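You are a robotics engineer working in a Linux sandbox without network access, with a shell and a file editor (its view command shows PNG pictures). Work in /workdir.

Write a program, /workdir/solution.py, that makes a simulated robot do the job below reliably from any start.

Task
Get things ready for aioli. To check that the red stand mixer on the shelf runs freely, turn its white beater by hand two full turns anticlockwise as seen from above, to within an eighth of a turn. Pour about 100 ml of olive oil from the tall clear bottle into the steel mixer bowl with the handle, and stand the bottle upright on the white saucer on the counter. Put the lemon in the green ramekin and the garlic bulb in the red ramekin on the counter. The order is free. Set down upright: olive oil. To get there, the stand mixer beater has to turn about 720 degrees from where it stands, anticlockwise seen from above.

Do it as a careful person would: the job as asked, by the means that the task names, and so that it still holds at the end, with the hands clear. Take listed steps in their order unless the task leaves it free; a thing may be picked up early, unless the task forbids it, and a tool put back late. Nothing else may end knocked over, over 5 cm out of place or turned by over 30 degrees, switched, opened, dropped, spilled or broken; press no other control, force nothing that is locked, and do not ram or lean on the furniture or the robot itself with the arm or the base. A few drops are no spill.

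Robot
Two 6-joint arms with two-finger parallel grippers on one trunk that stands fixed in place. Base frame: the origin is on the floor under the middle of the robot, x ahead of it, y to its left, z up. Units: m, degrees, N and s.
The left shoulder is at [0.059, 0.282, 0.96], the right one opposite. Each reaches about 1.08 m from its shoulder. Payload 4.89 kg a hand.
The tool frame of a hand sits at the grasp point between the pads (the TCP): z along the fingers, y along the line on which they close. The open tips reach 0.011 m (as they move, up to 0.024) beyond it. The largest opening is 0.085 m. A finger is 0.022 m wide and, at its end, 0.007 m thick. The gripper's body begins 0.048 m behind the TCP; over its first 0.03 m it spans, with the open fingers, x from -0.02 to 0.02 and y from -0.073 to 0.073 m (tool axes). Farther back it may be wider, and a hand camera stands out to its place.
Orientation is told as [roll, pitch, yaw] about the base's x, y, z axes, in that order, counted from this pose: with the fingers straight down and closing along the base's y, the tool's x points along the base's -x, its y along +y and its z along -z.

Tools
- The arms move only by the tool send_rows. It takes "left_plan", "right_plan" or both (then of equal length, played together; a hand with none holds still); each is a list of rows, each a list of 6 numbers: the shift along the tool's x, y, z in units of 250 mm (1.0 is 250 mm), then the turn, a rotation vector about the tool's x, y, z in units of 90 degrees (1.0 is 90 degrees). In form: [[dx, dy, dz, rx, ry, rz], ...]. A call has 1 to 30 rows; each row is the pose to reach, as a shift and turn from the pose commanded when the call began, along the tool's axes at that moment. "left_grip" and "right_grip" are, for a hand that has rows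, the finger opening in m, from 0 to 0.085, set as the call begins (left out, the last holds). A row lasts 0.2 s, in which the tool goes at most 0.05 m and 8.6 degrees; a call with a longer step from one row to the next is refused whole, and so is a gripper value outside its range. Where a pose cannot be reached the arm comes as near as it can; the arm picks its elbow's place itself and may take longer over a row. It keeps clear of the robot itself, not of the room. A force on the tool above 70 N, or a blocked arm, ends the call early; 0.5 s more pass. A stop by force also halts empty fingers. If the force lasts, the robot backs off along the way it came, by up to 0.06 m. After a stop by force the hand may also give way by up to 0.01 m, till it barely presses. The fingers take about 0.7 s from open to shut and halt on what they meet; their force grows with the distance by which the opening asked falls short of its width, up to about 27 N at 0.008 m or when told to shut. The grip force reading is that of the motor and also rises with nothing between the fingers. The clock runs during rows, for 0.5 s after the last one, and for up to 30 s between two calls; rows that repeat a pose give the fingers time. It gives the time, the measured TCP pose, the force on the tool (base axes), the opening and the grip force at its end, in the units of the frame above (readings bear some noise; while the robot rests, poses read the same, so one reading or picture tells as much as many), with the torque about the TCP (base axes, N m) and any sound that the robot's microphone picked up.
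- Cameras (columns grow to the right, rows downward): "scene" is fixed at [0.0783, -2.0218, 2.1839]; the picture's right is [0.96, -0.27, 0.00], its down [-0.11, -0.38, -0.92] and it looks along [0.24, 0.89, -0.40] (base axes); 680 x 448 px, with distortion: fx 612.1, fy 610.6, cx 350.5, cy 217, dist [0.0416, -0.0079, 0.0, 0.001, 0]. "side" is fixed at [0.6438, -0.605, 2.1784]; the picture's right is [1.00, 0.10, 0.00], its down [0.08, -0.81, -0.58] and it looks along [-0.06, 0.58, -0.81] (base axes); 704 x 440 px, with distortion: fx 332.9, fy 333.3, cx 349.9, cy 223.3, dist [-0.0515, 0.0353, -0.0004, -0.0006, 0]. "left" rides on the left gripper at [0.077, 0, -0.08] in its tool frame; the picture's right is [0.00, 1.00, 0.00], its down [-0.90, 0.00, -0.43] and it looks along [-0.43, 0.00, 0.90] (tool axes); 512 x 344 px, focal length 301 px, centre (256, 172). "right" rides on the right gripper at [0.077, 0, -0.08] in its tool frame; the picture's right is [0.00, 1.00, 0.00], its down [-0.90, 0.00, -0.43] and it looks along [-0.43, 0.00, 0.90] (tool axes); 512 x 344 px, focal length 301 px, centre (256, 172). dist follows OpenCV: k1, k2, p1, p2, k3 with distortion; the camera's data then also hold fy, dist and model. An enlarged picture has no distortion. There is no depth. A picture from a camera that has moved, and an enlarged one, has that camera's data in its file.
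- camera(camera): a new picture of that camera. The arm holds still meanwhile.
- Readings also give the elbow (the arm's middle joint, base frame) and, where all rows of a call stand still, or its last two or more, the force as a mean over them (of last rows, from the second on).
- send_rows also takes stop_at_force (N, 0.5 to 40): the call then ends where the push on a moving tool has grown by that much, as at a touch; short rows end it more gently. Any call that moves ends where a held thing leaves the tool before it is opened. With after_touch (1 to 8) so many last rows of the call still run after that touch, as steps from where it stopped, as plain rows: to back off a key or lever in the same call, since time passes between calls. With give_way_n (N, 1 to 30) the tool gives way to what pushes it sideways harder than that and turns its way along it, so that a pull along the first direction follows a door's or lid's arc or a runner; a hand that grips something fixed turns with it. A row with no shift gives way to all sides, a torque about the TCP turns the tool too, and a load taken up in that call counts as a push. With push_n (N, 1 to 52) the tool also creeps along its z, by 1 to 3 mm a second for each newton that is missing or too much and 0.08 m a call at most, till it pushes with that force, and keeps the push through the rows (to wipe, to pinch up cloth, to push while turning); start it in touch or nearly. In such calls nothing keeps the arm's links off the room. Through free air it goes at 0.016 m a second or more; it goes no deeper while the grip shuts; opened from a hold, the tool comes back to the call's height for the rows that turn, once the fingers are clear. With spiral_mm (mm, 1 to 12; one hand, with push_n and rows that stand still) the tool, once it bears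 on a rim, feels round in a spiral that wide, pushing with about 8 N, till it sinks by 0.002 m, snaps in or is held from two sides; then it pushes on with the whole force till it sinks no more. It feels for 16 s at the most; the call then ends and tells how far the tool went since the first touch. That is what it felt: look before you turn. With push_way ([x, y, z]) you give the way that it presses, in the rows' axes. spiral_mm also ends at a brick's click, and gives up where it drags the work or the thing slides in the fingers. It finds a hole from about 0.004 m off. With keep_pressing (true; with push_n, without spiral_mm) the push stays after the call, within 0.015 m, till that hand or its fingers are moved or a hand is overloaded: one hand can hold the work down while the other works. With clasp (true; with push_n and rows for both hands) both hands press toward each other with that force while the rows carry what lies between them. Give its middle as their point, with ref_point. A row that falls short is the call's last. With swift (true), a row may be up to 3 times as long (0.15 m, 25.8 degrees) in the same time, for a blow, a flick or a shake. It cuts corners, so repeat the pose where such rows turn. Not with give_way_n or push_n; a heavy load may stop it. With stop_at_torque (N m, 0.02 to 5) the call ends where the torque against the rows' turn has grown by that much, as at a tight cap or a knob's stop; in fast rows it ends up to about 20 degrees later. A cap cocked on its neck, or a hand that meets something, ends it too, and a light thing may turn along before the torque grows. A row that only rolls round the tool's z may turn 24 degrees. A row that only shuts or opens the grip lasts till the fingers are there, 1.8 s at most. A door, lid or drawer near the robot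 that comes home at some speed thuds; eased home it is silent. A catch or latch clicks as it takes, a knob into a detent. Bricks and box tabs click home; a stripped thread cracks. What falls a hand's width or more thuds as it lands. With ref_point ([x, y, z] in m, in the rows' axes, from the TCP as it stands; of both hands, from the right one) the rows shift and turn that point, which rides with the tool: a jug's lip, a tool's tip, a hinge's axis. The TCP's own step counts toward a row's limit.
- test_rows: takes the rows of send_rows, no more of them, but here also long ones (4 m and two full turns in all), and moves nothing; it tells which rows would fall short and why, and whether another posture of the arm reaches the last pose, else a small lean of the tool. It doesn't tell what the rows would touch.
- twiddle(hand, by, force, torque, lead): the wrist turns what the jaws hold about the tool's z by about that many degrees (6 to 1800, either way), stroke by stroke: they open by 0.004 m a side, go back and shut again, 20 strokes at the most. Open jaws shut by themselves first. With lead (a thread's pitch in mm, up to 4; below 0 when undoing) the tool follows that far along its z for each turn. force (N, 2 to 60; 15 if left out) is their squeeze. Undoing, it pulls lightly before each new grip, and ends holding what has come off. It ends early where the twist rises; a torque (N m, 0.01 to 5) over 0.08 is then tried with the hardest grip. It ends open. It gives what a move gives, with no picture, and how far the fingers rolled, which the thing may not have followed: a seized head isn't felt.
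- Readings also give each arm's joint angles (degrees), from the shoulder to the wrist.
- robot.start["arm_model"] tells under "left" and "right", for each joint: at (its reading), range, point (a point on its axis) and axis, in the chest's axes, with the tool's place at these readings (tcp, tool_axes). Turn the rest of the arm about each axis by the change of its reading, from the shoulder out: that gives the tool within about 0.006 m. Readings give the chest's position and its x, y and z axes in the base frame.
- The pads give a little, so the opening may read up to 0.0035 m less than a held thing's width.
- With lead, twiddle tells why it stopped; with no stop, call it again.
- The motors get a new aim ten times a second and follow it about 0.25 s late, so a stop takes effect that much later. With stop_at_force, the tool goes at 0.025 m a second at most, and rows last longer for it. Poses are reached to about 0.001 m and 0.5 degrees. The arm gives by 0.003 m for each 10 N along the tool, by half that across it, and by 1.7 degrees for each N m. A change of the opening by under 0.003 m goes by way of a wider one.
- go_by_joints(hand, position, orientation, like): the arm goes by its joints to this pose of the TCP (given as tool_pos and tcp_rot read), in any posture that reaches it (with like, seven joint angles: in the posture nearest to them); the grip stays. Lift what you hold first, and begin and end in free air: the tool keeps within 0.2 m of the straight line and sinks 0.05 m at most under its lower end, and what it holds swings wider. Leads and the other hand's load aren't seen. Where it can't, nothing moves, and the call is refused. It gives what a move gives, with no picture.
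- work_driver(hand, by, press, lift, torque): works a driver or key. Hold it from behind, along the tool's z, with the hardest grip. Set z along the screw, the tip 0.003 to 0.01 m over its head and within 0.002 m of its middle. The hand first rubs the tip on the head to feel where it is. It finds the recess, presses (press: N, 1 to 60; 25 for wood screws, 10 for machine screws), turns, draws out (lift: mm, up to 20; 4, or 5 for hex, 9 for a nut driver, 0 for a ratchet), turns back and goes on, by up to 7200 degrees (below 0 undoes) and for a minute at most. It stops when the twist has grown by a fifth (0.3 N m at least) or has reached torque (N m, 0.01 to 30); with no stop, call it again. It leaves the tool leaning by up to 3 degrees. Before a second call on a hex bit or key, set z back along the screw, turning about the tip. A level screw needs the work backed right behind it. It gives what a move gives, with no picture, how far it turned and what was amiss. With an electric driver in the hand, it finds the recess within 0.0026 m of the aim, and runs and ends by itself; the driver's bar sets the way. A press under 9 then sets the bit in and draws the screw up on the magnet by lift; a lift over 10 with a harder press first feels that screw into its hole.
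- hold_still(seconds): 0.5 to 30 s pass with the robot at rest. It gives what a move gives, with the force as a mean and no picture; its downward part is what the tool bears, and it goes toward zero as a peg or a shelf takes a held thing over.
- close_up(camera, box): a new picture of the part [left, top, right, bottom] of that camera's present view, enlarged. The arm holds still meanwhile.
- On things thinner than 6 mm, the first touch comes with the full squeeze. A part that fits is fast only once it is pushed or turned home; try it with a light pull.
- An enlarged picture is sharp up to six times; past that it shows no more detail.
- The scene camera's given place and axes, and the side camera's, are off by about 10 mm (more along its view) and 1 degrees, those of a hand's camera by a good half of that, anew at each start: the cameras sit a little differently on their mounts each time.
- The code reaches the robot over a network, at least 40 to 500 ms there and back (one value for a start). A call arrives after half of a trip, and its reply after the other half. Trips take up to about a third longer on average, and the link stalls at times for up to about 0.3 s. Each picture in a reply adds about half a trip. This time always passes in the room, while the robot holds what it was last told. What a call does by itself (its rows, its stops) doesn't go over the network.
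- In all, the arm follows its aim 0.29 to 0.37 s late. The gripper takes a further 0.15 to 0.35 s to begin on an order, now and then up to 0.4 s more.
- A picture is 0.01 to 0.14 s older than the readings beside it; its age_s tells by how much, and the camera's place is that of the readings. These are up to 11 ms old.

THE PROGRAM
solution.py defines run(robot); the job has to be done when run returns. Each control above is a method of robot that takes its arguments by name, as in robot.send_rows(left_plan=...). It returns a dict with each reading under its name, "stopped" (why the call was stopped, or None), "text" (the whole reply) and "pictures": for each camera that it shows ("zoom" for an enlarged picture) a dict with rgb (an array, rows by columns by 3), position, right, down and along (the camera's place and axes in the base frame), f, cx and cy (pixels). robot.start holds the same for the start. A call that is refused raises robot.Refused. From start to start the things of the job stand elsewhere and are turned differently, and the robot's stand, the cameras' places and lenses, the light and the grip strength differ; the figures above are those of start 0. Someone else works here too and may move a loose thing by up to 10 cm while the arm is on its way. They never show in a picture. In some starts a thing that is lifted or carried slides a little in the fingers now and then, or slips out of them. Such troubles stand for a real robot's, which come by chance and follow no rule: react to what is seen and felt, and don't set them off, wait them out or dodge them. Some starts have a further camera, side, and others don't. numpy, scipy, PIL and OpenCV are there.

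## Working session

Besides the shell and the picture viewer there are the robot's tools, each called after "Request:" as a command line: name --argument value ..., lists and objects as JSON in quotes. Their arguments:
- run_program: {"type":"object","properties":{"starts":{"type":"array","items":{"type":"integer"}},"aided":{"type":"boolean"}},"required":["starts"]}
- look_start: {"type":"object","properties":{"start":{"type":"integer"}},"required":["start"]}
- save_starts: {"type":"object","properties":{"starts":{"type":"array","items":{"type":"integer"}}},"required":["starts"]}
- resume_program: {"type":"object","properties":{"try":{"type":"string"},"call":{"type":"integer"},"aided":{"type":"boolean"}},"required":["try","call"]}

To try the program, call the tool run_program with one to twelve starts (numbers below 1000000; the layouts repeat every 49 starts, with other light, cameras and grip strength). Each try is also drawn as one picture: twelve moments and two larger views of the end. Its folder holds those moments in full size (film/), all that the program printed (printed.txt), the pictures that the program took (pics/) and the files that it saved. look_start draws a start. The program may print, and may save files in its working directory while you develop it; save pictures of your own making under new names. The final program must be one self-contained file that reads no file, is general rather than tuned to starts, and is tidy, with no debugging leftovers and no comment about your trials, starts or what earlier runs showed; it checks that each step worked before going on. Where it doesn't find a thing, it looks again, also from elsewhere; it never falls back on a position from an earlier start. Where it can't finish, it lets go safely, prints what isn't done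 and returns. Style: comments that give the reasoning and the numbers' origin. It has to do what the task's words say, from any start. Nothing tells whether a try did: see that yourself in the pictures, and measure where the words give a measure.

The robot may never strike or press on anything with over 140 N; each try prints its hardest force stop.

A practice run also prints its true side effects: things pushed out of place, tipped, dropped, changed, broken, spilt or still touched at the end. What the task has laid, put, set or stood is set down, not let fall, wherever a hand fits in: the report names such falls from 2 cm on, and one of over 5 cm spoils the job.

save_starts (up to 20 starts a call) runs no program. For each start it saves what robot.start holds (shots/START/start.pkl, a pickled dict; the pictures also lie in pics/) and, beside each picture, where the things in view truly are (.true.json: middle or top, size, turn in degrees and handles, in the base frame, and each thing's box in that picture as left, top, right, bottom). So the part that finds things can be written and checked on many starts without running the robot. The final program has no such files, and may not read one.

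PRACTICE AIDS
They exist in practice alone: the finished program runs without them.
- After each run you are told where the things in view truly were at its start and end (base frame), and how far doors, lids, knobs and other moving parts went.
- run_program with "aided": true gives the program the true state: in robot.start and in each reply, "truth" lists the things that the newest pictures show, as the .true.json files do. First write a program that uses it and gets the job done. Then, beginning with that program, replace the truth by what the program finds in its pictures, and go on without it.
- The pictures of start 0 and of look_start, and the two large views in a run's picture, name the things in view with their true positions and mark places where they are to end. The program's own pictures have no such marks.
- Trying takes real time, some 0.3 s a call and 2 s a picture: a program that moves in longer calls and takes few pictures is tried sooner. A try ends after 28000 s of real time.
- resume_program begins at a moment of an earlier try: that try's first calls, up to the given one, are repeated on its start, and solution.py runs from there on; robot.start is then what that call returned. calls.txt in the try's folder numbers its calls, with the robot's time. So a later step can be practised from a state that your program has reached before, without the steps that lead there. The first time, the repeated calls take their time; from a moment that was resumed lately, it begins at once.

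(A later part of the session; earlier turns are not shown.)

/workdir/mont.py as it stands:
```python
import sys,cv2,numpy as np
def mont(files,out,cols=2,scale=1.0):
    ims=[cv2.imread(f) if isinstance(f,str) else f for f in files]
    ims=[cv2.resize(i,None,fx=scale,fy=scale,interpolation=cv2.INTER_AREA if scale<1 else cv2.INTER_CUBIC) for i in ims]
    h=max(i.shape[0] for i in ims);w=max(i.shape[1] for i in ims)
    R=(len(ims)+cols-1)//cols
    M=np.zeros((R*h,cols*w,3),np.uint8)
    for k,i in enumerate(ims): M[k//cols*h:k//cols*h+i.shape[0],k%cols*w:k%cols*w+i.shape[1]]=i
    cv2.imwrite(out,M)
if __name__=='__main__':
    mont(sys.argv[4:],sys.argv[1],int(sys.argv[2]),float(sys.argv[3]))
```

Request:
run_program --starts '[138,139,140,141,143,144,145,146]' --aided true

```text
start 138: the program ran to its end; ended at 614 s after 173 calls; force stops 0; side effects: none; picture: runs/021_start138/film.png
truly, at the start (base frame, m): stand mixer beater middle [0.85, 0.32, 1.526], turned to 0.0 degrees (shut 0.0, open 180.0); olive oil bottle middle [0.51, 0.27, 1.022], turned -90.0 degrees; mixer bowl middle [0.618, 0.447, 0.945], turned -85.0 degrees; saucer middle [0.531, -0.059, 0.882], turned 69.0 degrees; lemon middle [0.523, -0.422, 0.898], turned -9.0 degrees; ramekin middle [0.89, 0.087, 0.896], turned -12.0 degrees; garlic bulb middle [0.568, 0.131, 0.896], turned 144.0 degrees; ramekin middle [1.029, -0.094, 0.896], turned -139.0 degrees; drinking water tap spout middle [0.76, 0.185, 1.039], turned to 0.0 degrees (shut 0.0, open 60.0); drinking water tap lever middle [0.804, 0.125, 0.939], turned to 0.0 degrees (shut 0.0, open 40.0); mixer plug middle [0.831, 0.526, 1.416], turned 90.0 degrees
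truly, at the end (base frame, m): stand mixer beater middle [0.85, 0.32, 1.526], turned to 0.0 degrees (shut 0.0, open 180.0); olive oil bottle middle [0.528, -0.057, 1.036], turned -140.0 degrees; mixer bowl middle [0.618, 0.447, 0.945], turned -85.0 degrees; saucer middle [0.531, -0.059, 0.882], turned 69.0 degrees; lemon middle [0.881, 0.086, 0.918], turned 139.0 degrees; ramekin middle [0.89, 0.087, 0.896], turned -12.0 degrees; garlic bulb middle [1.039, -0.094, 0.908], turned -35.0 degrees; ramekin middle [1.029, -0.094, 0.896], turned -139.0 degrees
truly, parts that move: stand mixer beater turns from 0 (shut) to 180 (open) degrees: 0 at the start, 0 to 0 on the way, 0 at the end; drinking water tap spout turns from 0 (shut) to 60 (open) degrees: 0 at the start, 0 to 0 on the way, 0 at the end; drinking water tap lever turns from 0 (shut) to 40 (open) degrees: 0 at the start, 0 to 0 on the way, 0 at the end; mixer tap spout turns from 0 (shut) to 60 (open) degrees: 0 at the start, 0 to 0 on the way, 0 at the end; corner cupboard drawer slides from 0 (shut) to 470 (open) mm: 0 at the start, 0 to 0 on the way, 0 at the end; tap lever turns from 0 (shut) to 40 (open) degrees: 0 at the start, 0 to 0 on the way, 0 at the end
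plan {'lemon': (0, 0.04221173158987441, 0.4202484993712686), 'garlic': (0, 0.016799270189820793, 0.28970764625079326), 'bottle': (0, 0.014177186709979714, 0.5413835964103904)}
Done: skipped
dropped lemon from 0.046 width 0.0503 force 0.1
Trouble while trying to put the lemon in the green ramekin: the lemon has slipped in the fingers
Done: the lemon is in the green ramekin
dropped garlic from 0.03 width 0.0484 force 0.1
Trouble while trying to put the garlic in the red ramekin: the garlic has slipped in the fingers
Done: the garlic is in the red ramekin
dropped bottle from 0.019 width 0.0647 force 20.9
Trouble while trying to pour the oil and stand the bottle on the saucer: the bottle rests on something
Done: 106 ml of oil are in the bowl, and the bottle stands on the saucer

start 139: the program ran to its end; ended at 645 s after 175 calls; force stops 0; side effects: none; picture: runs/021_start139/film.png
truly, at the start (base frame, m): stand mixer beater middle [0.75, 0.32, 1.526], turned to 0.0 degrees (shut 0.0, open 180.0); olive oil bottle middle [0.462, 0.244, 1.022], turned 75.0 degrees; mixer bowl middle [0.553, 0.474, 0.945], turned 163.0 degrees; saucer middle [0.445, -0.055, 0.882], turned 28.0 degrees; lemon middle [0.422, -0.376, 0.898], turned 34.0 degrees; ramekin middle [0.771, 0.064, 0.896], turned 149.0 degrees; garlic bulb middle [0.369, 0.125, 0.896], turned -108.0 degrees; ramekin middle [0.802, 0.215, 0.896], turned -60.0 degrees; drinking water tap spout middle [0.66, 0.185, 1.039], turned to 0.0 degrees (shut 0.0, open 60.0); dinner plate middle [0.84, -0.2, 1.409], turned -90.0 degrees; drinking water tap lever middle [0.704, 0.125, 0.939], turned to 0.0 degrees (shut 0.0, open 40.0); mixer plug middle [0.731, 0.526, 1.416], turned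 90.0 degrees; dinner plate middle [0.84, -0.201, 1.423], turned -90.0 degrees; paper towel roll middle [0.8, 0.437, 1.019], turned -90.0 degrees; dinner plate middle [0.84, -0.199, 1.438], turned -90.0 degrees; dinner plate middle [0.84, -0.2, 1.452], turned -90.0 degrees
truly, at the end (base frame, m): stand mixer beater middle [0.75, 0.32, 1.526], turned to 0.0 degrees (shut 0.0, open 180.0); olive oil bottle middle [0.44, -0.052, 1.036], turned 21.0 degrees; mixer bowl middle [0.553, 0.474, 0.945], turned 163.0 degrees; saucer middle [0.445, -0.055, 0.882], turned 28.0 degrees; lemon middle [0.77, 0.066, 0.91], turned 95.0 degrees; ramekin middle [0.771, 0.065, 0.896], turned 149.0 degrees; garlic bulb middle [0.808, 0.206, 0.904], turned -110.0 degrees; ramekin middle [0.802, 0.215, 0.896], turned -60.0 degrees; drinking water tap spout middle [0.66, 0.185, 1.039], turned to 0.0 degrees (shut 0.0, open 60.0)
truly, parts that move: stand mixer beater turns from 0 (shut) to 180 (open) degrees: 0 at the start, 0 to 0 on the way, 0 at the end; drinking water tap spout turns from 0 (shut) to 60 (open) degrees: 0 at the start, 0 to 0 on the way, 0 at the end; drinking water tap lever turns from 0 (shut) to 40 (open) degrees: 0 at the start, 0 to 0 on the way, 0 at the end; mixer tap spout turns from 0 (shut) to 60 (open) degrees: 0 at the start, 0 to 0 on the way, 0 at the end; corner cupboard drawer slides from 0 (shut) to 470 (open) mm: 0 at the start, 0 to 0 on the way, 0 at the end
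plan {'lemon': (0, 0.047042450468186434, 0.5752468794495208), 'garlic': (0, 0.012553785058138821, 0.37506611704814735), 'bottle': (0, 0.017443764794628662, 0.2562743141860716)}
Done: skipped
dropped lemon from 0.06 width 0.0532 force 0.1
Trouble while trying to put the lemon in the green ramekin: the lemon has slipped in the fingers
Done: the lemon is in the green ramekin
dropped garlic from 0.015 width 0.0513 force 0.0
Trouble while trying to put the garlic in the red ramekin: the garlic has slipped in the fingers
Done: the garlic is in the red ramekin
dropped bottle from 0.019 width 0.0666 force 25.8
Trouble while trying to pour the oil and stand the bottle on the saucer: the bottle rests on something
Done: 105 ml of oil are in the bowl, and the bottle stands on the saucer

start 140: the program ran to its end; ended at 774 s after 221 calls; force stops 0; side effects: lemon was dropped, not set down; picture: runs/021_start140/film.png
truly, at the start (base frame, m): stand mixer beater middle [0.85, 0.27, 1.526], turned to 0.0 degrees (shut 0.0, open 180.0); olive oil bottle middle [0.559, 0.188, 1.022], turned 166.0 degrees; mixer bowl middle [0.621, 0.407, 0.945], turned 179.0 degrees; saucer middle [0.514, -0.098, 0.882], turned -4.0 degrees; lemon middle [0.493, -0.337, 0.898], turned -175.0 degrees; ramekin middle [0.711, -0.148, 0.896], turned 166.0 degrees; garlic bulb middle [0.483, 0.095, 0.896], turned -116.0 degrees; ramekin middle [0.929, -0.093, 0.896], turned -117.0 degrees; drinking water tap spout middle [0.76, 0.135, 1.039], turned to 0.0 degrees (shut 0.0, open 60.0); mixer plug middle [0.831, 0.476, 1.416], turned 90.0 degrees
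truly, at the end (base frame, m): stand mixer beater middle [0.85, 0.27, 1.526], turned to 0.0 degrees (shut 0.0, open 180.0); olive oil bottle middle [0.513, -0.102, 1.036], turned 152.0 degrees; mixer bowl middle [0.621, 0.407, 0.945], turned 179.0 degrees; saucer middle [0.514, -0.098, 0.882], turned -4.0 degrees; lemon middle [0.646, -0.234, 0.704], turned -174.0 degrees; ramekin middle [0.711, -0.148, 0.896], turned 166.0 degrees; garlic bulb middle [0.932, -0.083, 0.904], turned 102.0 degrees; ramekin middle [0.929, -0.093, 0.896], turned -117.0 degrees
truly, parts that move: stand mixer beater turns from 0 (shut) to 180 (open) degrees: 0 at the start, 0 to 0 on the way, 0 at the end; drinking water tap spout turns from 0 (shut) to 60 (open) degrees: 0 at the start, 0 to 0 on the way, 0 at the end; mixer tap spout turns from 0 (shut) to 60 (open) degrees: 0 at the start, 0 to 0 on the way, 0 at the end; drinking water tap lever turns from 0 (shut) to 40 (open) degrees: 0 at the start, 0 to 0 on the way, 0 at the end; tap lever turns from 0 (shut) to 40 (open) degrees: 0 at the start, 0 to 0 on the way, 0 at the end; corner cupboard drawer slides from 0 (shut) to 470 (open) mm: 0 at the start, 0 to 0 on the way, 0 at the end
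plan {'lemon': (1, 0.046670197872856194, 0.617034795205316), 'garlic': (1, 0.043665658676799946, 0.7277748573323211), 'bottle': (0, 0.014101117884168386, 0.45963902933028467)}
Done: skipped
dropped lemon from 0.086 width 0.0526 force 0.2
Trouble while trying to put the lemon in the green ramekin: the held thing left the tool
Trouble while trying to put the lemon in the green ramekin: the lemon is nowhere to be seen on the counter
Trouble while trying to put the lemon in the green ramekin: the lemon is nowhere to be seen on the counter
dropped garlic from 0.105 width 0.0542 force 0.1
Trouble while trying to put the garlic in the red ramekin: the held thing left the tool
Done: the garlic is in the red ramekin
dropped bottle from 0.019 width 0.0669 force 26.4
Trouble while trying to pour the oil and stand the bottle on the saucer: the bottle rests on something
Done: 105 ml of oil are in the bowl, and the bottle stands on the saucer
Trouble while trying to put the lemon in the green ramekin: the lemon is nowhere to be seen on the counter
Not done: put the lemon in the green ramekin

start 141: the program ran to its end; ended at 854 s after 228 calls; force stops 0; side effects: none; picture: runs/021_start141/film.png
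truly, at the start (base frame, m): stand mixer beater middle [0.8, 0.27, 1.526], turned to 0.0 degrees (shut 0.0, open 180.0); olive oil bottle middle [0.508, 0.199, 1.022], turned 142.0 degrees; mixer bowl middle [0.475, 0.397, 0.945], turned -94.0 degrees; saucer middle [0.498, -0.088, 0.882], turned -11.0 degrees; lemon middle [0.418, -0.401, 0.898], turned 1.0 degrees; ramekin middle [0.746, -0.126, 0.896], turned -4.0 degrees; garlic bulb middle [0.518, 0.093, 0.896], turned -80.0 degrees; ramekin middle [0.869, 0.013, 0.896], turned 129.0 degrees; drinking water tap spout middle [0.71, 0.135, 1.039], turned to 0.0 degrees (shut 0.0, open 60.0); mixer plug middle [0.781, 0.476, 1.416], turned 90.0 degrees; paper towel roll middle [0.85, 0.387, 1.019], turned -90.0 degrees; dinner plate middle [0.89, -0.25, 1.409], turned -90.0 degrees; dinner plate middle [0.89, -0.251, 1.423], turned -90.0 degrees; drinking water tap lever middle [0.754, 0.075, 0.939], turned to 0.0 degrees (shut 0.0, open 40.0); dinner plate middle [0.89, -0.249, 1.438], turned -90.0 degrees; dinner plate middle [0.89, -0.25, 1.452], turned -90.0 degrees
truly, at the end (base frame, m): stand mixer beater middle [0.8, 0.27, 1.526], turned to 0.0 degrees (shut 0.0, open 180.0); olive oil bottle middle [0.495, -0.087, 1.036], turned 97.0 degrees; mixer bowl middle [0.475, 0.397, 0.945], turned -94.0 degrees; saucer middle [0.498, -0.088, 0.882], turned -12.0 degrees; lemon middle [0.75, -0.128, 0.909], turned 70.0 degrees; ramekin middle [0.746, -0.125, 0.896], turned -4.0 degrees; garlic bulb middle [0.72, 0.236, 0.87], turned 127.0 degrees; ramekin middle [0.869, 0.013, 0.896], turned 129.0 degrees
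truly, parts that move: stand mixer beater turns from 0 (shut) to 180 (open) degrees: 0 at the start, 0 to 0 on the way, 0 at the end; drinking water tap spout turns from 0 (shut) to 60 (open) degrees: 0 at the start, 0 to 0 on the way, 0 at the end; drinking water tap lever turns from 0 (shut) to 40 (open) degrees: 0 at the start, 0 to 0 on the way, 0 at the end; mixer tap spout turns from 0 (shut) to 60 (open) degrees: 0 at the start, 0 to 0 on the way, 0 at the end; corner cupboard drawer slides from 0 (shut) to 470 (open) mm: 0 at the start, 0 to 0 on the way, 0 at the end
plan {'lemon': (0, 0.03523264766277515, 0.4356896245690632), 'garlic': (1, 0.021623205896003077, 0.3399163966787717), 'bottle': (0, 0.00789935607904116, 0.5520873431841352)}
Done: skipped
dropped lemon from 0.045 width 0.0533 force 0.0
Trouble while trying to put the lemon in the green ramekin: the lemon has slipped in the fingers
Done: the lemon is in the green ramekin
dropped garlic from 0.097 width 0.0545 force 0.2
Trouble while trying to put the garlic in the red ramekin: the held thing left the tool
Trouble while trying to put the garlic in the red ramekin: the garlic is nowhere to be seen on the counter
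Trouble while trying to put the garlic in the red ramekin: the garlic is nowhere to be seen on the counter
dropped bottle from 0.013 width 0.0668 force 41.5
Trouble while trying to pour the oil and stand the bottle on the saucer: the bottle rests on something
Done: 105 ml of oil are in the bowl, and the bottle stands on the saucer
Trouble while trying to put the garlic in the red ramekin: the garlic is nowhere to be seen on the counter
Not done: put the garlic in the red ramekin

start 143: the program ran to its end; ended at 862 s after 246 calls; force stops 0; side effects: none; picture: runs/021_start143/film.png
truly, at the start (base frame, m): stand mixer beater middle [0.8, 0.27, 1.526], turned to 0.0 degrees (shut 0.0, open 180.0); olive oil bottle middle [0.475, 0.207, 1.022], turned -19.0 degrees; mixer bowl middle [0.526, 0.419, 0.945], turned -102.0 degrees; saucer middle [0.607, -0.086, 0.882], turned -100.0 degrees; lemon middle [0.455, -0.434, 0.898], turned 104.0 degrees; ramekin middle [0.823, -0.143, 0.896], turned -77.0 degrees; garlic bulb middle [0.45, 0.07, 0.896], turned 176.0 degrees; ramekin middle [0.812, 0.048, 0.896], turned 4.0 degrees; drinking water tap spout middle [0.71, 0.135, 1.039], turned to 0.0 degrees (shut 0.0, open 60.0); mixer plug middle [0.781, 0.476, 1.416], turned 90.0 degrees; paper towel roll middle [0.85, 0.387, 1.019], turned -90.0 degrees; dinner plate middle [0.89, -0.25, 1.409], turned -90.0 degrees; dinner plate middle [0.89, -0.251, 1.423], turned -90.0 degrees; drinking water tap lever middle [0.754, 0.075, 0.939], turned to 0.0 degrees (shut 0.0, open 40.0); dinner plate middle [0.89, -0.249, 1.438], turned -90.0 degrees; dinner plate middle [0.89, -0.25, 1.452], turned -90.0 degrees
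truly, at the end (base frame, m): stand mixer beater middle [0.8, 0.27, 1.526], turned to 0.0 degrees (shut 0.0, open 180.0); olive oil bottle middle [0.603, -0.088, 1.036], turned -24.0 degrees; mixer bowl middle [0.526, 0.419, 0.945], turned -102.0 degrees; saucer middle [0.607, -0.086, 0.882], turned -100.0 degrees; lemon middle [0.831, -0.144, 0.917], turned -168.0 degrees; ramekin middle [0.823, -0.143, 0.896], turned -77.0 degrees; garlic bulb middle [0.815, 0.046, 0.904], turned 79.0 degrees; ramekin middle [0.812, 0.048, 0.896], turned 4.0 degrees
truly, parts that move: stand mixer beater turns from 0 (shut) to 180 (open) degrees: 0 at the start, 0 to 0 on the way, 0 at the end; drinking water tap spout turns from 0 (shut) to 60 (open) degrees: 0 at the start, 0 to 0 on the way, 0 at the end; drinking water tap lever turns from 0 (shut) to 40 (open) degrees: 0 at the start, 0 to 0 on the way, 0 at the end; mixer tap spout turns from 0 (shut) to 60 (open) degrees: 0 at the start, 0 to 0 on the way, 0 at the end; tap lever turns from 0 (shut) to 40 (open) degrees: 0 at the start, 0 to 0 on the way, 0 at the end; corner cupboard drawer slides from 0 (shut) to 470 (open) mm: 0 at the start, 0 to 0 on the way, 0 at the end
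plan {'lemon': (0, 0.04068167518479514, 0.5201863193638638), 'garlic': (0, 0.032996566148408055, 0.3941288092782427), 'bottle': (0, 0.01870578660572358, 0.5786013163499306)}
Done: skipped
dropped lemon from 0.045 width 0.0528 force 0.1
Trouble while trying to put the lemon in the green ramekin: the lemon has slipped in the fingers
Done: the lemon is in the green ramekin
dropped garlic from 0.045 width 0.0512 force 0.0
Trouble while trying to put the garlic in the red ramekin: the garlic has slipped in the fingers
Trouble while trying to put the garlic in the red ramekin: the garlic is not to be seen in the red ramekin
Trouble while trying to put the garlic in the red ramekin: the garlic is nowhere to be seen on the counter
dropped bottle from 0.019 width 0.0651 force 27.8
Trouble while trying to pour the oil and stand the bottle on the saucer: the bottle rests on something
Done: 105 ml of oil are in the bowl, and the bottle stands on the saucer
Trouble while trying to put the garlic in the red ramekin: the garlic is nowhere to be seen on the counter
Not done: put the garlic in the red ramekin

start 144: the program ran to its end; ended at 608 s after 174 calls; force stops 0; side effects: none; picture: runs/021_start144/film.png
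truly, at the start (base frame, m): stand mixer beater middle [0.8, 0.27, 1.526], turned to 0.0 degrees (shut 0.0, open 180.0); olive oil bottle middle [0.509, 0.184, 1.022], turned 143.0 degrees; mixer bowl middle [0.572, 0.405, 0.945], turned -156.0 degrees; saucer middle [0.51, -0.08, 0.882], turned -90.0 degrees; lemon middle [0.429, -0.425, 0.898], turned -15.0 degrees; ramekin middle [0.678, -0.102, 0.896], turned 135.0 degrees; garlic bulb middle [0.419, 0.072, 0.896], turned -107.0 degrees; ramekin middle [0.933, -0.044, 0.896], turned 136.0 degrees; drinking water tap spout middle [0.71, 0.135, 1.039], turned to 0.0 degrees (shut 0.0, open 60.0); mixer plug middle [0.781, 0.476, 1.416], turned 90.0 degrees; paper towel roll middle [0.85, 0.387, 1.019], turned -90.0 degrees; dinner plate middle [0.89, -0.25, 1.409], turned -90.0 degrees; dinner plate middle [0.89, -0.251, 1.423], turned -90.0 degrees; drinking water tap lever middle [0.754, 0.075, 0.939], turned to 0.0 degrees (shut 0.0, open 40.0); dinner plate middle [0.89, -0.249, 1.438], turned -90.0 degrees; dinner plate middle [0.89, -0.25, 1.452], turned -90.0 degrees
truly, at the end (base frame, m): stand mixer beater middle [0.8, 0.27, 1.526], turned to 0.0 degrees (shut 0.0, open 180.0); olive oil bottle middle [0.51, -0.081, 1.036], turned 116.0 degrees; mixer bowl middle [0.572, 0.405, 0.945], turned -156.0 degrees; saucer middle [0.51, -0.08, 0.882], turned -90.0 degrees; lemon middle [0.678, -0.1, 0.911], turned 65.0 degrees; ramekin middle [0.68, -0.102, 0.896], turned 135.0 degrees; garlic bulb middle [0.942, -0.042, 0.904], turned 173.0 degrees; ramekin middle [0.933, -0.044, 0.896], turned 136.0 degrees
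truly, parts that move: stand mixer beater turns from 0 (shut) to 180 (open) degrees: 0 at the start, 0 to 0 on the way, 0 at the end; drinking water tap spout turns from 0 (shut) to 60 (open) degrees: 0 at the start, 0 to 0 on the way, 0 at the end; drinking water tap lever turns from 0 (shut) to 40 (open) degrees: 0 at the start, 0 to 0 on the way, 0 at the end; mixer tap spout turns from 0 (shut) to 60 (open) degrees: 0 at the start, 0 to 0 on the way, 0 at the end; corner cupboard drawer slides from 0 (shut) to 470 (open) mm: 0 at the start, 0 to 0 on the way, 0 at the end
plan {'lemon': (0, 0.012278774937132409, 0.6385490259969071), 'garlic': (0, 0.02150656491624206, 0.6663711610102756), 'bottle': (0, 0.01774207217058557, 0.4610596364254413)}
Done: skipped
dropped lemon from 0.015 width 0.0536 force 1.1
Trouble while trying to put the lemon in the green ramekin: the lemon has slipped in the fingers
Done: the lemon is in the green ramekin
dropped garlic from 0.03 width 0.0512 force 0.0
Trouble while trying to put the garlic in the red ramekin: the garlic has slipped in the fingers
Done: the garlic is in the red ramekin
dropped bottle from 0.019 width 0.0669 force 36.0
Trouble while trying to pour the oil and stand the bottle on the saucer: the bottle rests on something
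Done: 106 ml of oil are in the bowl, and the bottle stands on the saucer

start 145: the program ran to its end; ended at 654 s after 179 calls; force stops 0; side effects: none; picture: runs/021_start145/film.png
truly, at the start (base frame, m): stand mixer beater middle [0.85, 0.32, 1.526], turned to 0.0 degrees (shut 0.0, open 180.0); olive oil bottle middle [0.5, 0.243, 1.022], turned -151.0 degrees; mixer bowl middle [0.647, 0.453, 0.945], turned 12.0 degrees; saucer middle [0.567, -0.071, 0.882], turned 179.0 degrees; lemon middle [0.477, -0.394, 0.898], turned -55.0 degrees; ramekin middle [0.867, 0.116, 0.896], turned 16.0 degrees; garlic bulb middle [0.57, 0.142, 0.896], turned 34.0 degrees; ramekin middle [0.984, -0.046, 0.896], turned -84.0 degrees; drinking water tap spout middle [0.76, 0.185, 1.039], turned to 0.0 degrees (shut 0.0, open 60.0); drinking water tap lever middle [0.804, 0.125, 0.939], turned to 0.0 degrees (shut 0.0, open 40.0); mixer plug middle [0.831, 0.526, 1.416], turned 90.0 degrees
truly, at the end (base frame, m): stand mixer beater middle [0.85, 0.32, 1.526], turned to 0.0 degrees (shut 0.0, open 180.0); olive oil bottle middle [0.565, -0.069, 1.036], turned 167.0 degrees; mixer bowl middle [0.647, 0.453, 0.945], turned 12.0 degrees; saucer middle [0.567, -0.071, 0.882], turned 179.0 degrees; lemon middle [0.871, 0.121, 0.918], turned 64.0 degrees; ramekin middle [0.867, 0.116, 0.896], turned 16.0 degrees; garlic bulb middle [0.989, -0.043, 0.909], turned 135.0 degrees; ramekin middle [0.984, -0.046, 0.896], turned -84.0 degrees
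truly, parts that move: stand mixer beater turns from 0 (shut) to 180 (open) degrees: 0 at the start, 0 to 0 on the way, 0 at the end; drinking water tap spout turns from 0 (shut) to 60 (open) degrees: 0 at the start, 0 to 0 on the way, 0 at the end; drinking water tap lever turns from 0 (shut) to 40 (open) degrees: 0 at the start, 0 to 0 on the way, 0 at the end; mixer tap spout turns from 0 (shut) to 60 (open) degrees: 0 at the start, 0 to 0 on the way, 0 at the end; corner cupboard drawer slides from 0 (shut) to 470 (open) mm: 0 at the start, 0 to 0 on the way, 0 at the end
plan {'lemon': (1, 0.04900026139190508, 0.5404156441793351), 'garlic': (0, 0.03062327329732621, 0.3000649668742874), 'bottle': (0, 0.018386284327687026, 0.47710354400305655)}
Done: skipped
dropped lemon from 0.092 width 0.0499 force 0.1
Trouble while trying to put the lemon in the green ramekin: the held thing left the tool
Done: the lemon is in the green ramekin
dropped garlic from 0.045 width 0.051 force 0.1
Trouble while trying to put the garlic in the red ramekin: the garlic has slipped in the fingers
Done: the garlic is in the red ramekin
dropped bottle from 0.019 width 0.0655 force 22.8
Trouble while trying to pour the oil and stand the bottle on the saucer: the bottle rests on something
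Done: 102 ml of oil are in the bowl, and the bottle stands on the saucer

start 146: the program ran to its end; ended at 598 s after 171 calls; force stops 0; side effects: none; picture: runs/021_start146/film.png
truly, at the start (base frame, m): stand mixer beater middle [0.85, 0.27, 1.526], turned to 0.0 degrees (shut 0.0, open 180.0); olive oil bottle middle [0.471, 0.224, 1.022], turned -64.0 degrees; mixer bowl middle [0.659, 0.408, 0.945], turned -14.0 degrees; saucer middle [0.56, -0.08, 0.882], turned -90.0 degrees; lemon middle [0.493, -0.244, 0.898], turned 140.0 degrees; ramekin middle [0.75, -0.106, 0.896], turned 97.0 degrees; garlic bulb middle [0.471, 0.087, 0.896], turned 27.0 degrees; ramekin middle [0.882, 0.014, 0.896], turned -158.0 degrees; drinking water tap spout middle [0.76, 0.135, 1.039], turned to 0.0 degrees (shut 0.0, open 60.0); mixer plug middle [0.831, 0.476, 1.416], turned 90.0 degrees
truly, at the end (base frame, m): stand mixer beater middle [0.85, 0.27, 1.526], turned to 0.0 degrees (shut 0.0, open 180.0); olive oil bottle middle [0.557, -0.078, 1.036], turned -109.0 degrees; mixer bowl middle [0.659, 0.408, 0.945], turned -14.0 degrees; saucer middle [0.565, -0.077, 0.882], turned -96.0 degrees; lemon middle [0.759, -0.107, 0.915], turned 29.0 degrees; ramekin middle [0.75, -0.106, 0.896], turned 97.0 degrees; garlic bulb middle [0.889, 0.019, 0.904], turned -31.0 degrees; ramekin middle [0.882, 0.014, 0.896], turned -158.0 degrees
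truly, parts that move: stand mixer beater turns from 0 (shut) to 180 (open) degrees: 0 at the start, 0 to 0 on the way, 0 at the end; drinking water tap spout turns from 0 (shut) to 60 (open) degrees: 0 at the start, 0 to 0 on the way, 0 at the end; drinking water tap lever turns from 0 (shut) to 40 (open) degrees: 0 at the start, 0 to 0 on the way, 0 at the end; corner cupboard drawer slides from 0 (shut) to 470 (open) mm: 0 at the start, 0 to 0 on the way, 0 at the end
plan {'lemon': (1, 0.02497781373594949, 0.5306770124351678), 'garlic': (0, 0.029704719452789394, 0.6183522248244555), 'bottle': (0, 0.019280543819412875, 0.6800538770719184)}
Done: skipped
dropped lemon from 0.085 width 0.0532 force 0.2
Trouble while trying to put the lemon in the green ramekin: the held thing left the tool
Done: the lemon is in the green ramekin
dropped garlic from 0.03 width 0.0508 force 0.0
Trouble while trying to put the garlic in the red ramekin: the garlic has slipped in the fingers
Done: the garlic is in the red ramekin
dropped bottle from 0.023 width 0.0661 force 25.5
Trouble while trying to pour the oil and stand the bottle on the saucer: the bottle rests on something
Done: 101 ml of oil are in the bowl, and the bottle stands on the saucer
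```

```bash
cd /workdir; grep -vE "weigh|plan_pour" runs/021_start143/log.txt | sed -n '/garlic., True/,$p' | cut -c1-150 | head -60; cat dev/sheet.py; cat dev/util.py
```

```text
268s c80 p23 take ('left', 'garlic', True, 0.0558, 11.7)
277s c84 p23 check_hold STUCK the garlic has slipped in the fingers
280s c85 p23 release ('left', array([0.45 , 0.072, 0.961]), array([ 0.088, -0.148, -0.985]))
280s c85 p23 let_go 
290s c87 p24   find red ramekin 1 9 0.9 [ 0.813  0.047  0.87  -2.361] err 1
290s c87 p24   find red ramekin 1 452 0.9 [ 0.813  0.047  0.87  -2.361] err 1
295s c89 p25   find garlic 1 9 0.28 [0.454 0.069 0.87  1.505] err 1
295s c89 p25   find garlic 1 472 0.44 [ 0.425  0.165  0.87  -0.6  ] err 99
295s c89 p25 recognise ('garlic', False)
299s c91 p26   find garlic 2 9 0.45 [ 0.453  0.069  0.87  -4.749] err 1
299s c91 p26   find garlic 2 472 0.45 [ 0.453  0.069  0.87  -4.749] err 1
299s c91 p26 recognise ('garlic', False)
304s c93 p27   find garlic 2 9 0.65 [ 0.453  0.068  0.87  -1.608] err 2
304s c93 p27   find garlic 2 472 0.65 [ 0.452  0.068  0.87  -1.576] err 2
312s c95 p28   find garlic 1 9 0.6 [0.454 0.069 0.87  0.501] err 2
312s c95 p28   find garlic 1 473 0.6 [0.454 0.069 0.87  0.501] err 2
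325s c100 p28 take ('left', 'garlic', True, 0.0555, 11.4)
328s c101 p28 check_hold (0.0555, 11.9)
348s c103 p28 check_hold (0.0555, 11.6)
348s c104 p29   find red ramekin 1 9 0.92 [ 0.811  0.048  0.87  -1.686] err 1
348s c104 p29   find red ramekin 1 452 0.92 [ 0.811  0.048  0.87  -1.686] err 1
356s c107 p29 release ('left', array([0.812, 0.047, 0.941]), array([ 0.,  0., -1.]))
360s c110 p30   find red ramekin 1 9 0.96 [0.812 0.047 0.87  1.275] err 1
360s c110 p30   find red ramekin 1 415 0.29 [0.73  0.074 0.87  0.02 ] err 86
371s c112 p31   find red ramekin 1 9 0.82 [0.813 0.046 0.87  1.204] err 2
371s c112 p31   find red ramekin 1 414 0.45 [ 0.821  0.041  0.87  -0.577] err 12
381s c114 p32   find red ramekin 1 9 0.81 [ 0.813  0.046  0.87  -4.735] err 2
381s c114 p32   find red ramekin 1 413 0.23 [ 0.887 -0.001  0.87  -0.121] err 90
381s c114 p32 lies_in ('garlic', False)
381s c114 p32 let_go 
391s c116 p33   find red ramekin 1 9 0.9 [0.813 0.046 0.87  0.276] err 2
391s c116 p33   find red ramekin 1 414 0.42 [0.812 0.058 0.87  2.046] err 11
394s c118 p34   find garlic 1 9 0.33 [0.818 0.044 0.87  4.922] err 4
394s c118 p34   find garlic 1 391 0.44 [ 0.679  0.043  0.87  -0.021] err 136
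394s c118 p34 recognise ('garlic', False)
398s c120 p35   find garlic 2 9 0.29 [0.824 0.047 0.87  0.149] err 9
398s c120 p35   find garlic 2 391 0.41 [ 0.714  0.04   0.87  -3.617] err 101
398s c120 p35 recognise ('garlic', False)
405s c122 p36   find garlic 2 9 0.2 [0.825 0.046 0.87  0.184] err 10
405s c122 p36   find garlic 2 391 0.27 [ 0.716  0.045  0.87  -2.403] err 99
405s c122 p36 recognise ('garlic', False)
452s c140 p44   find garlic 8 7834 0.42 [ 0.483 -0.673  0.87   1.461] err 792
462s c142 p45   find garlic 1 9 0.09 [ 0.465 -0.698  0.87  -4.752] err 822
462s c142 p45   find garlic 1 489 0.52 [ 0.571 -0.594  0.87  -1.497] err 685
462s c142 p45 recognise ('garlic', False)
462s c142 p45 let_go 
476s c146 p46   find saucer 1 9 0.82 [ 0.605 -0.084  0.87   0.21 ] err 3
476s c146 p46   find saucer 1 489 0.82 [ 0.605 -0.084  0.87   0.21 ] err 3
483s c149 p47   find bowl 1 9 0.79 [ 0.527  0.437  0.87  -1.582] err 3
483s c149 p47   find bowl 1 471 0.79 [ 0.527  0.437  0.87  -1.582] err 3
494s c154 p49   find bottle 2 9 0.78 [0.476 0.208 0.87  0.78 ] err 2
494s c154 p49   find bottle 2 489 0.78 [0.476 0.208 0.87  0.78 ] err 2
501s c156 p50   find bottle 1 9 0.69 [ 0.475  0.207  0.87  -0.533] err 0
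501s c156 p50   find bottle 1 489 0.69 [0.475 0.207 0.87  0.936] err 0
509s c159 p50 take ('right', 'bottle', True, 0.0666, 27.2)
550s c165 p50 stopped stopped in row 2 (right hand): the force on the tool changed by as much as was asked; the commanded 
552s c166 p50 release ('right', array([0.472, 0.206, 0.976]), array([ 0.871,  0.317, -0.375]))
557s c167 p50 let_go 
566s c170 p51   find saucer 1 9 0.83 [ 0.603 -0.087  0.87  -2.298] err 4
566s c170 p51   find saucer 1 489 0.83 [ 0.603 -0.087  0.87  -0.577] err 4
from util import *
d=pickle.load(open(sys.argv[1]+'/views.pkl','rb')); L=d['log']
idx=eval(sys.argv[2]) if len(sys.argv)>2 else range(len(L))
ims=[]
for i in idx:
    if i>=len(L): continue
    e=L[i]; im=np.ascontiguousarray(e['pic']['rgb'][:,:,::-1]); cv2.putText(im,f"{i} {e['tag']} {e['hand'][0]}",(5,335),0,0.8,(0,255,255),2); ims.append(im)
mont(ims,'/tmp/a.png',int(sys.argv[3]) if len(sys.argv)>3 else 5,float(sys.argv[4]) if len(sys.argv)>4 else 0.6); print(len(L))
import pickle,json,numpy as np,cv2,glob,os,sys
sys.path.insert(0,'/workdir')
from mont import mont
def load(s):
    d=pickle.load(open(f'/workdir/shots/{s}/start.pkl','rb'))
    t=json.load(open(f'/workdir/shots/{s}/pics/000_scene.true.json'))['things']
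    b=np.array(t[0]['centre'][:2]+[0]); yaw=-np.pi/2 if b[1]<-0.5 else 0
    R=np.array([[np.cos(yaw),-np.sin(yaw),0],[np.sin(yaw),np.cos(yaw),0],[0,0,1]])
    return d,t,b,R
def loadpic(png):
    c=json.load(open(png[:-4]+'.json'))
    c={k:(np.array(v) if isinstance(v,list) else v) for k,v in c.items()}
    c['rgb']=cv2.imread(png)[:,:,::-1].copy(); return c
def proj(c,P):
    d=np.asarray(P,float)-c['position']; z=d@c['along']; zz=np.maximum(z,1e-3)
    x=d@c['right']/zz; y=d@c['down']/zz
    if 'dist' in c:
        k1,k2,p1,p2,k3=c['dist']; r2=np.minimum(x*x+y*y,2.5); k=1+k1*r2+k2*r2**2+k3*r2**3
        x,y=x*k+2*p1*x*y+p2*(r2+2*x*x),y*k+p1*(r2+2*y*y)+2*p2*x*y
    return np.stack([c['cx']+c['f']*x,c['cy']+c.get('fy',c['f'])*y],-1),z
def ray(c,uv):
    uv=np.asarray(uv,float)
    x=(uv[...,0]-c['cx'])/c['f']; y=(uv[...,1]-c['cy'])/c.get('fy',c['f'])
    if 'dist' in c:
        p=cv2.undistortPoints(np.stack([x,y],-1).reshape(-1,1,2),np.eye(3),np.array(c['dist'])).reshape(uv.shape); x,y=p[...,0],p[...,1]
    return x[...,None]*c['right']+y[...,None]*c['down']+c['along']
def onplane(c,uv,ax,val):
    r=ray(c,uv); t=(val-c['position'][ax])/r[...,ax]; return c['position']+t[...,None]*r
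def sample(c,P):
    uv,z=proj(c,P); h,w=c['rgb'].shape[:2]
    im=cv2.remap(c['rgb'],(uv[...,0]-.5).astype('f4'),(uv[...,1]-.5).astype('f4'),cv2.INTER_LINEAR).astype('f4')
    im[(z<0.05)|(uv[...,0]<1)|(uv[...,0]>w-1)|(uv[...,1]<1)|(uv[...,1]>h-1)]=np.nan
    return im
def grid(im,a0,da,b0,db,step=0.1):
    im=np.ascontiguousarray(im)
    for v in np.arange(-3,3,step):
        x=int(round((v-a0)/da)); y=int(round((v-b0)/db))
        if 0<=x<im.shape[1]: cv2.line(im,(x,0),(x,8),(0,255,255),1); cv2.putText(im,f'{v:.2f}',(x-14,20),0,0.35,(0,255,255),1)
        if 0<=y<im.shape[0]: cv2.line(im,(0,y),(8,y),(0,255,255),1); cv2.putText(im,f'{v:.2f}',(10,y+4),0,0.35,(0,255,255),1)
        for w in np.arange(-3,3,step):
            y=int(round((w-b0)/db))
            if 0<=x<im.shape[1] and 0<=y<im.shape[0]: cv2.circle(im,(x,y),1,(255,255,0),-1)
    return im
def tri(obs):
    A=np.zeros((3,3));b=np.zeros(3)
    for c,uv in obs:
        r=ray(c,np.array(uv,float)); r/=np.linalg.norm(r); M=np.eye(3)-np.outer(r,r); A+=M; b+=M@c['position']
    P=np.linalg.solve(A,b)
    return P,[float(np.linalg.norm(proj(c,P)[0]-uv).round(1)) for c,uv in obs]
```

```bash
cd /workdir/dev; export OMP_NUM_THREADS=1; python3 - ../runs/021_start143 "[25,26,27,28,30,31,32,33,34]" 3 1.0 < sheet.py
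```

```text
72
```

View /tmp/a.png

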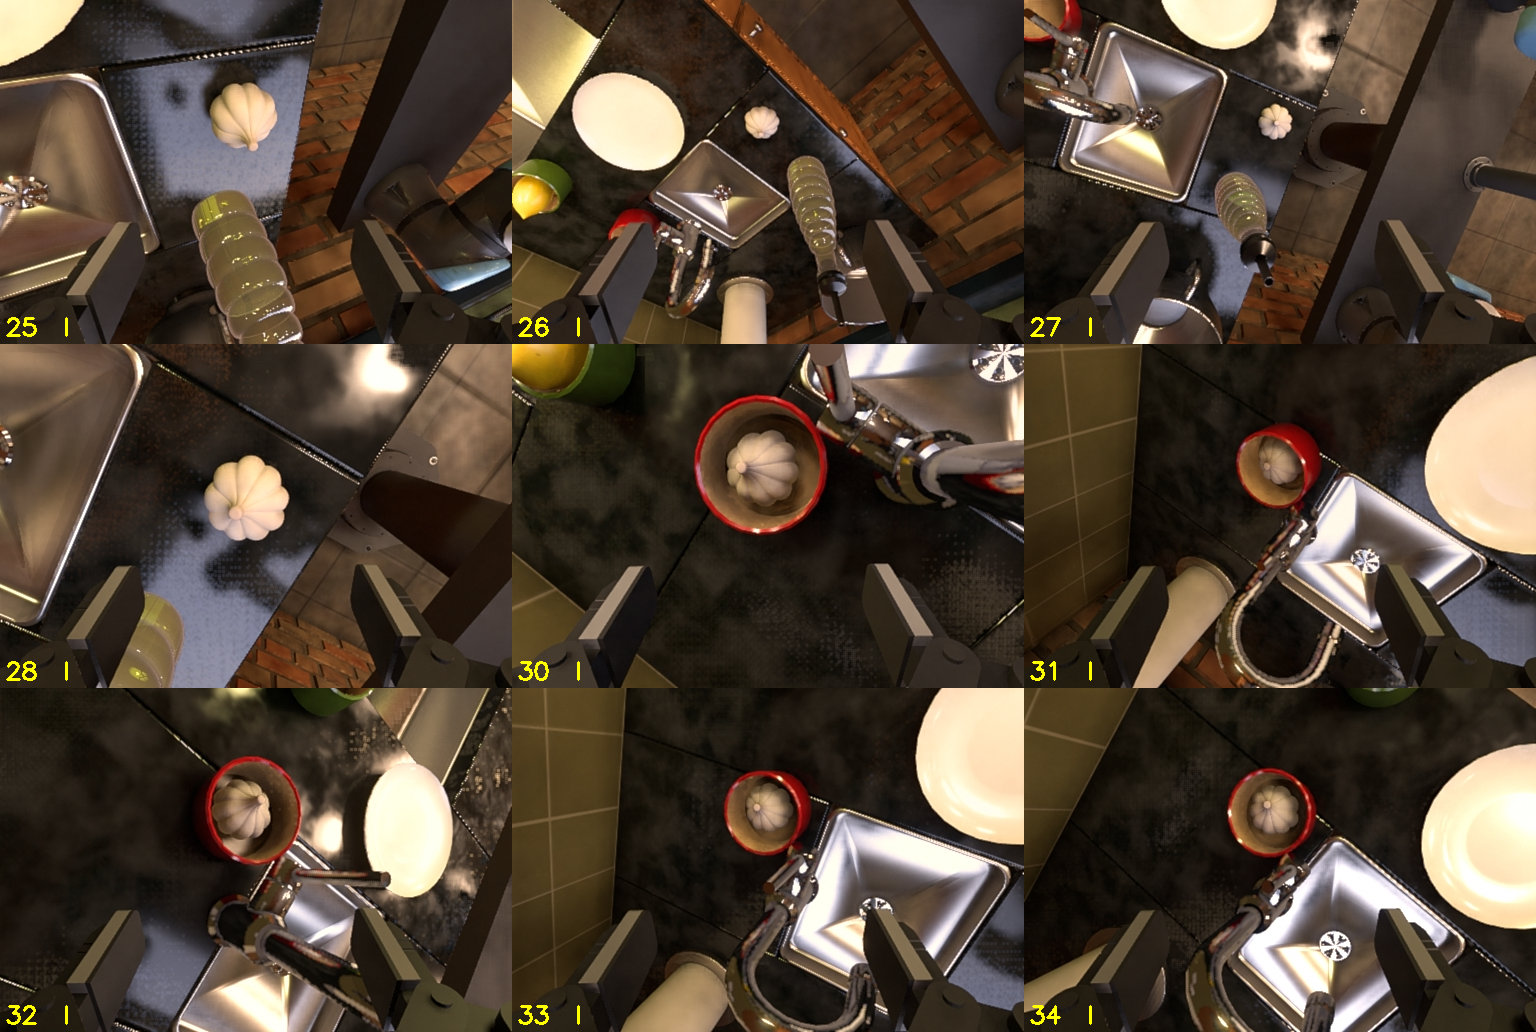

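```bash
cd /workdir/dev; export OMP_NUM_THREADS=1; ls ../runs | tr '\n' ' '; echo; head -c 1500 ../runs/020_start128/printed.txt; echo; grep -E "find_all|take |release" ../runs/020_start128/log.txt | cut -c1-600
```

```text
004_start9 005_start0 006_start0 007_start0 008_start0 009_start0 010_start1 010_start35 010_start9 011_start11 011_start18 011_start2 011_start23 011_start3 011_start4 011_start44 011_start5 011_start58 011_start7 011_start8 011_start84 012_start10 012_start12 012_start13 012_start14 012_start15 012_start17 012_start20 012_start26 012_start35 012_start4 012_start72 012_start9 013_start9 014_start9 015_start23 016_start23 017_start23 018_start104 018_start114 018_start117 018_start119 018_start120 018_start122 018_start123 018_start125 018_start126 018_start127 018_start14 018_start9 019_start127 020_start115 020_start128 020_start129 020_start130 020_start131 020_start132 020_start134 020_start135 020_start136 020_start137 020_start142 020_start176 021_start138 021_start139 021_start140 021_start141 021_start143 021_start144 021_start145 021_start146 
Done: the beater has turned 722 degrees
Done: the lemon is in the green ramekin
Done: the garlic is in the red ramekin
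Done: 102 ml of oil are in the bowl, and the bottle stands on the saucer

87s c20 p10 find_all (array([0.752, 0.255, 0.   ]), np.float64(-0.1), {'saucer': array([ 0.42 , -0.107,  0.87 ]), 'lemon': array([ 0.386, -0.35 ,  0.87 ]), 'green ramekin': array([ 0.651, -0.058,  0.87 ]), 'red ramekin': array([0.866, 0.125, 0.87 ]), 'bowl': array([0.555, 0.435, 0.87 ]), 'garlic': array([0.357, 0.074, 0.87 ]), 'bottle': array([0.44 , 0.275, 0.87 ])}, True, 'real', 214)
219s c70 p21 take ('right', 'lemon', True, 0.0552, 11.9)
233s c76 p22 release ('right', array([ 0.65 , -0.06 ,  0.944]), array([ 0.266,  0.273, -0.925]))
271s c90 p26 take ('right', 'garlic', True, 0.0553, 22.2)
291s c97 p27 release ('right', array([0.865, 0.124, 0.945]), array([ 0.433,  0.252, -0.865]))
343s c116 p33 take ('left', 'bottle', True, 0.0657, 43.8)
533s c151 p37 release ('left', array([ 0.418, -0.108,  0.972]), array([ 0.716, -0.504, -0.483]))
```

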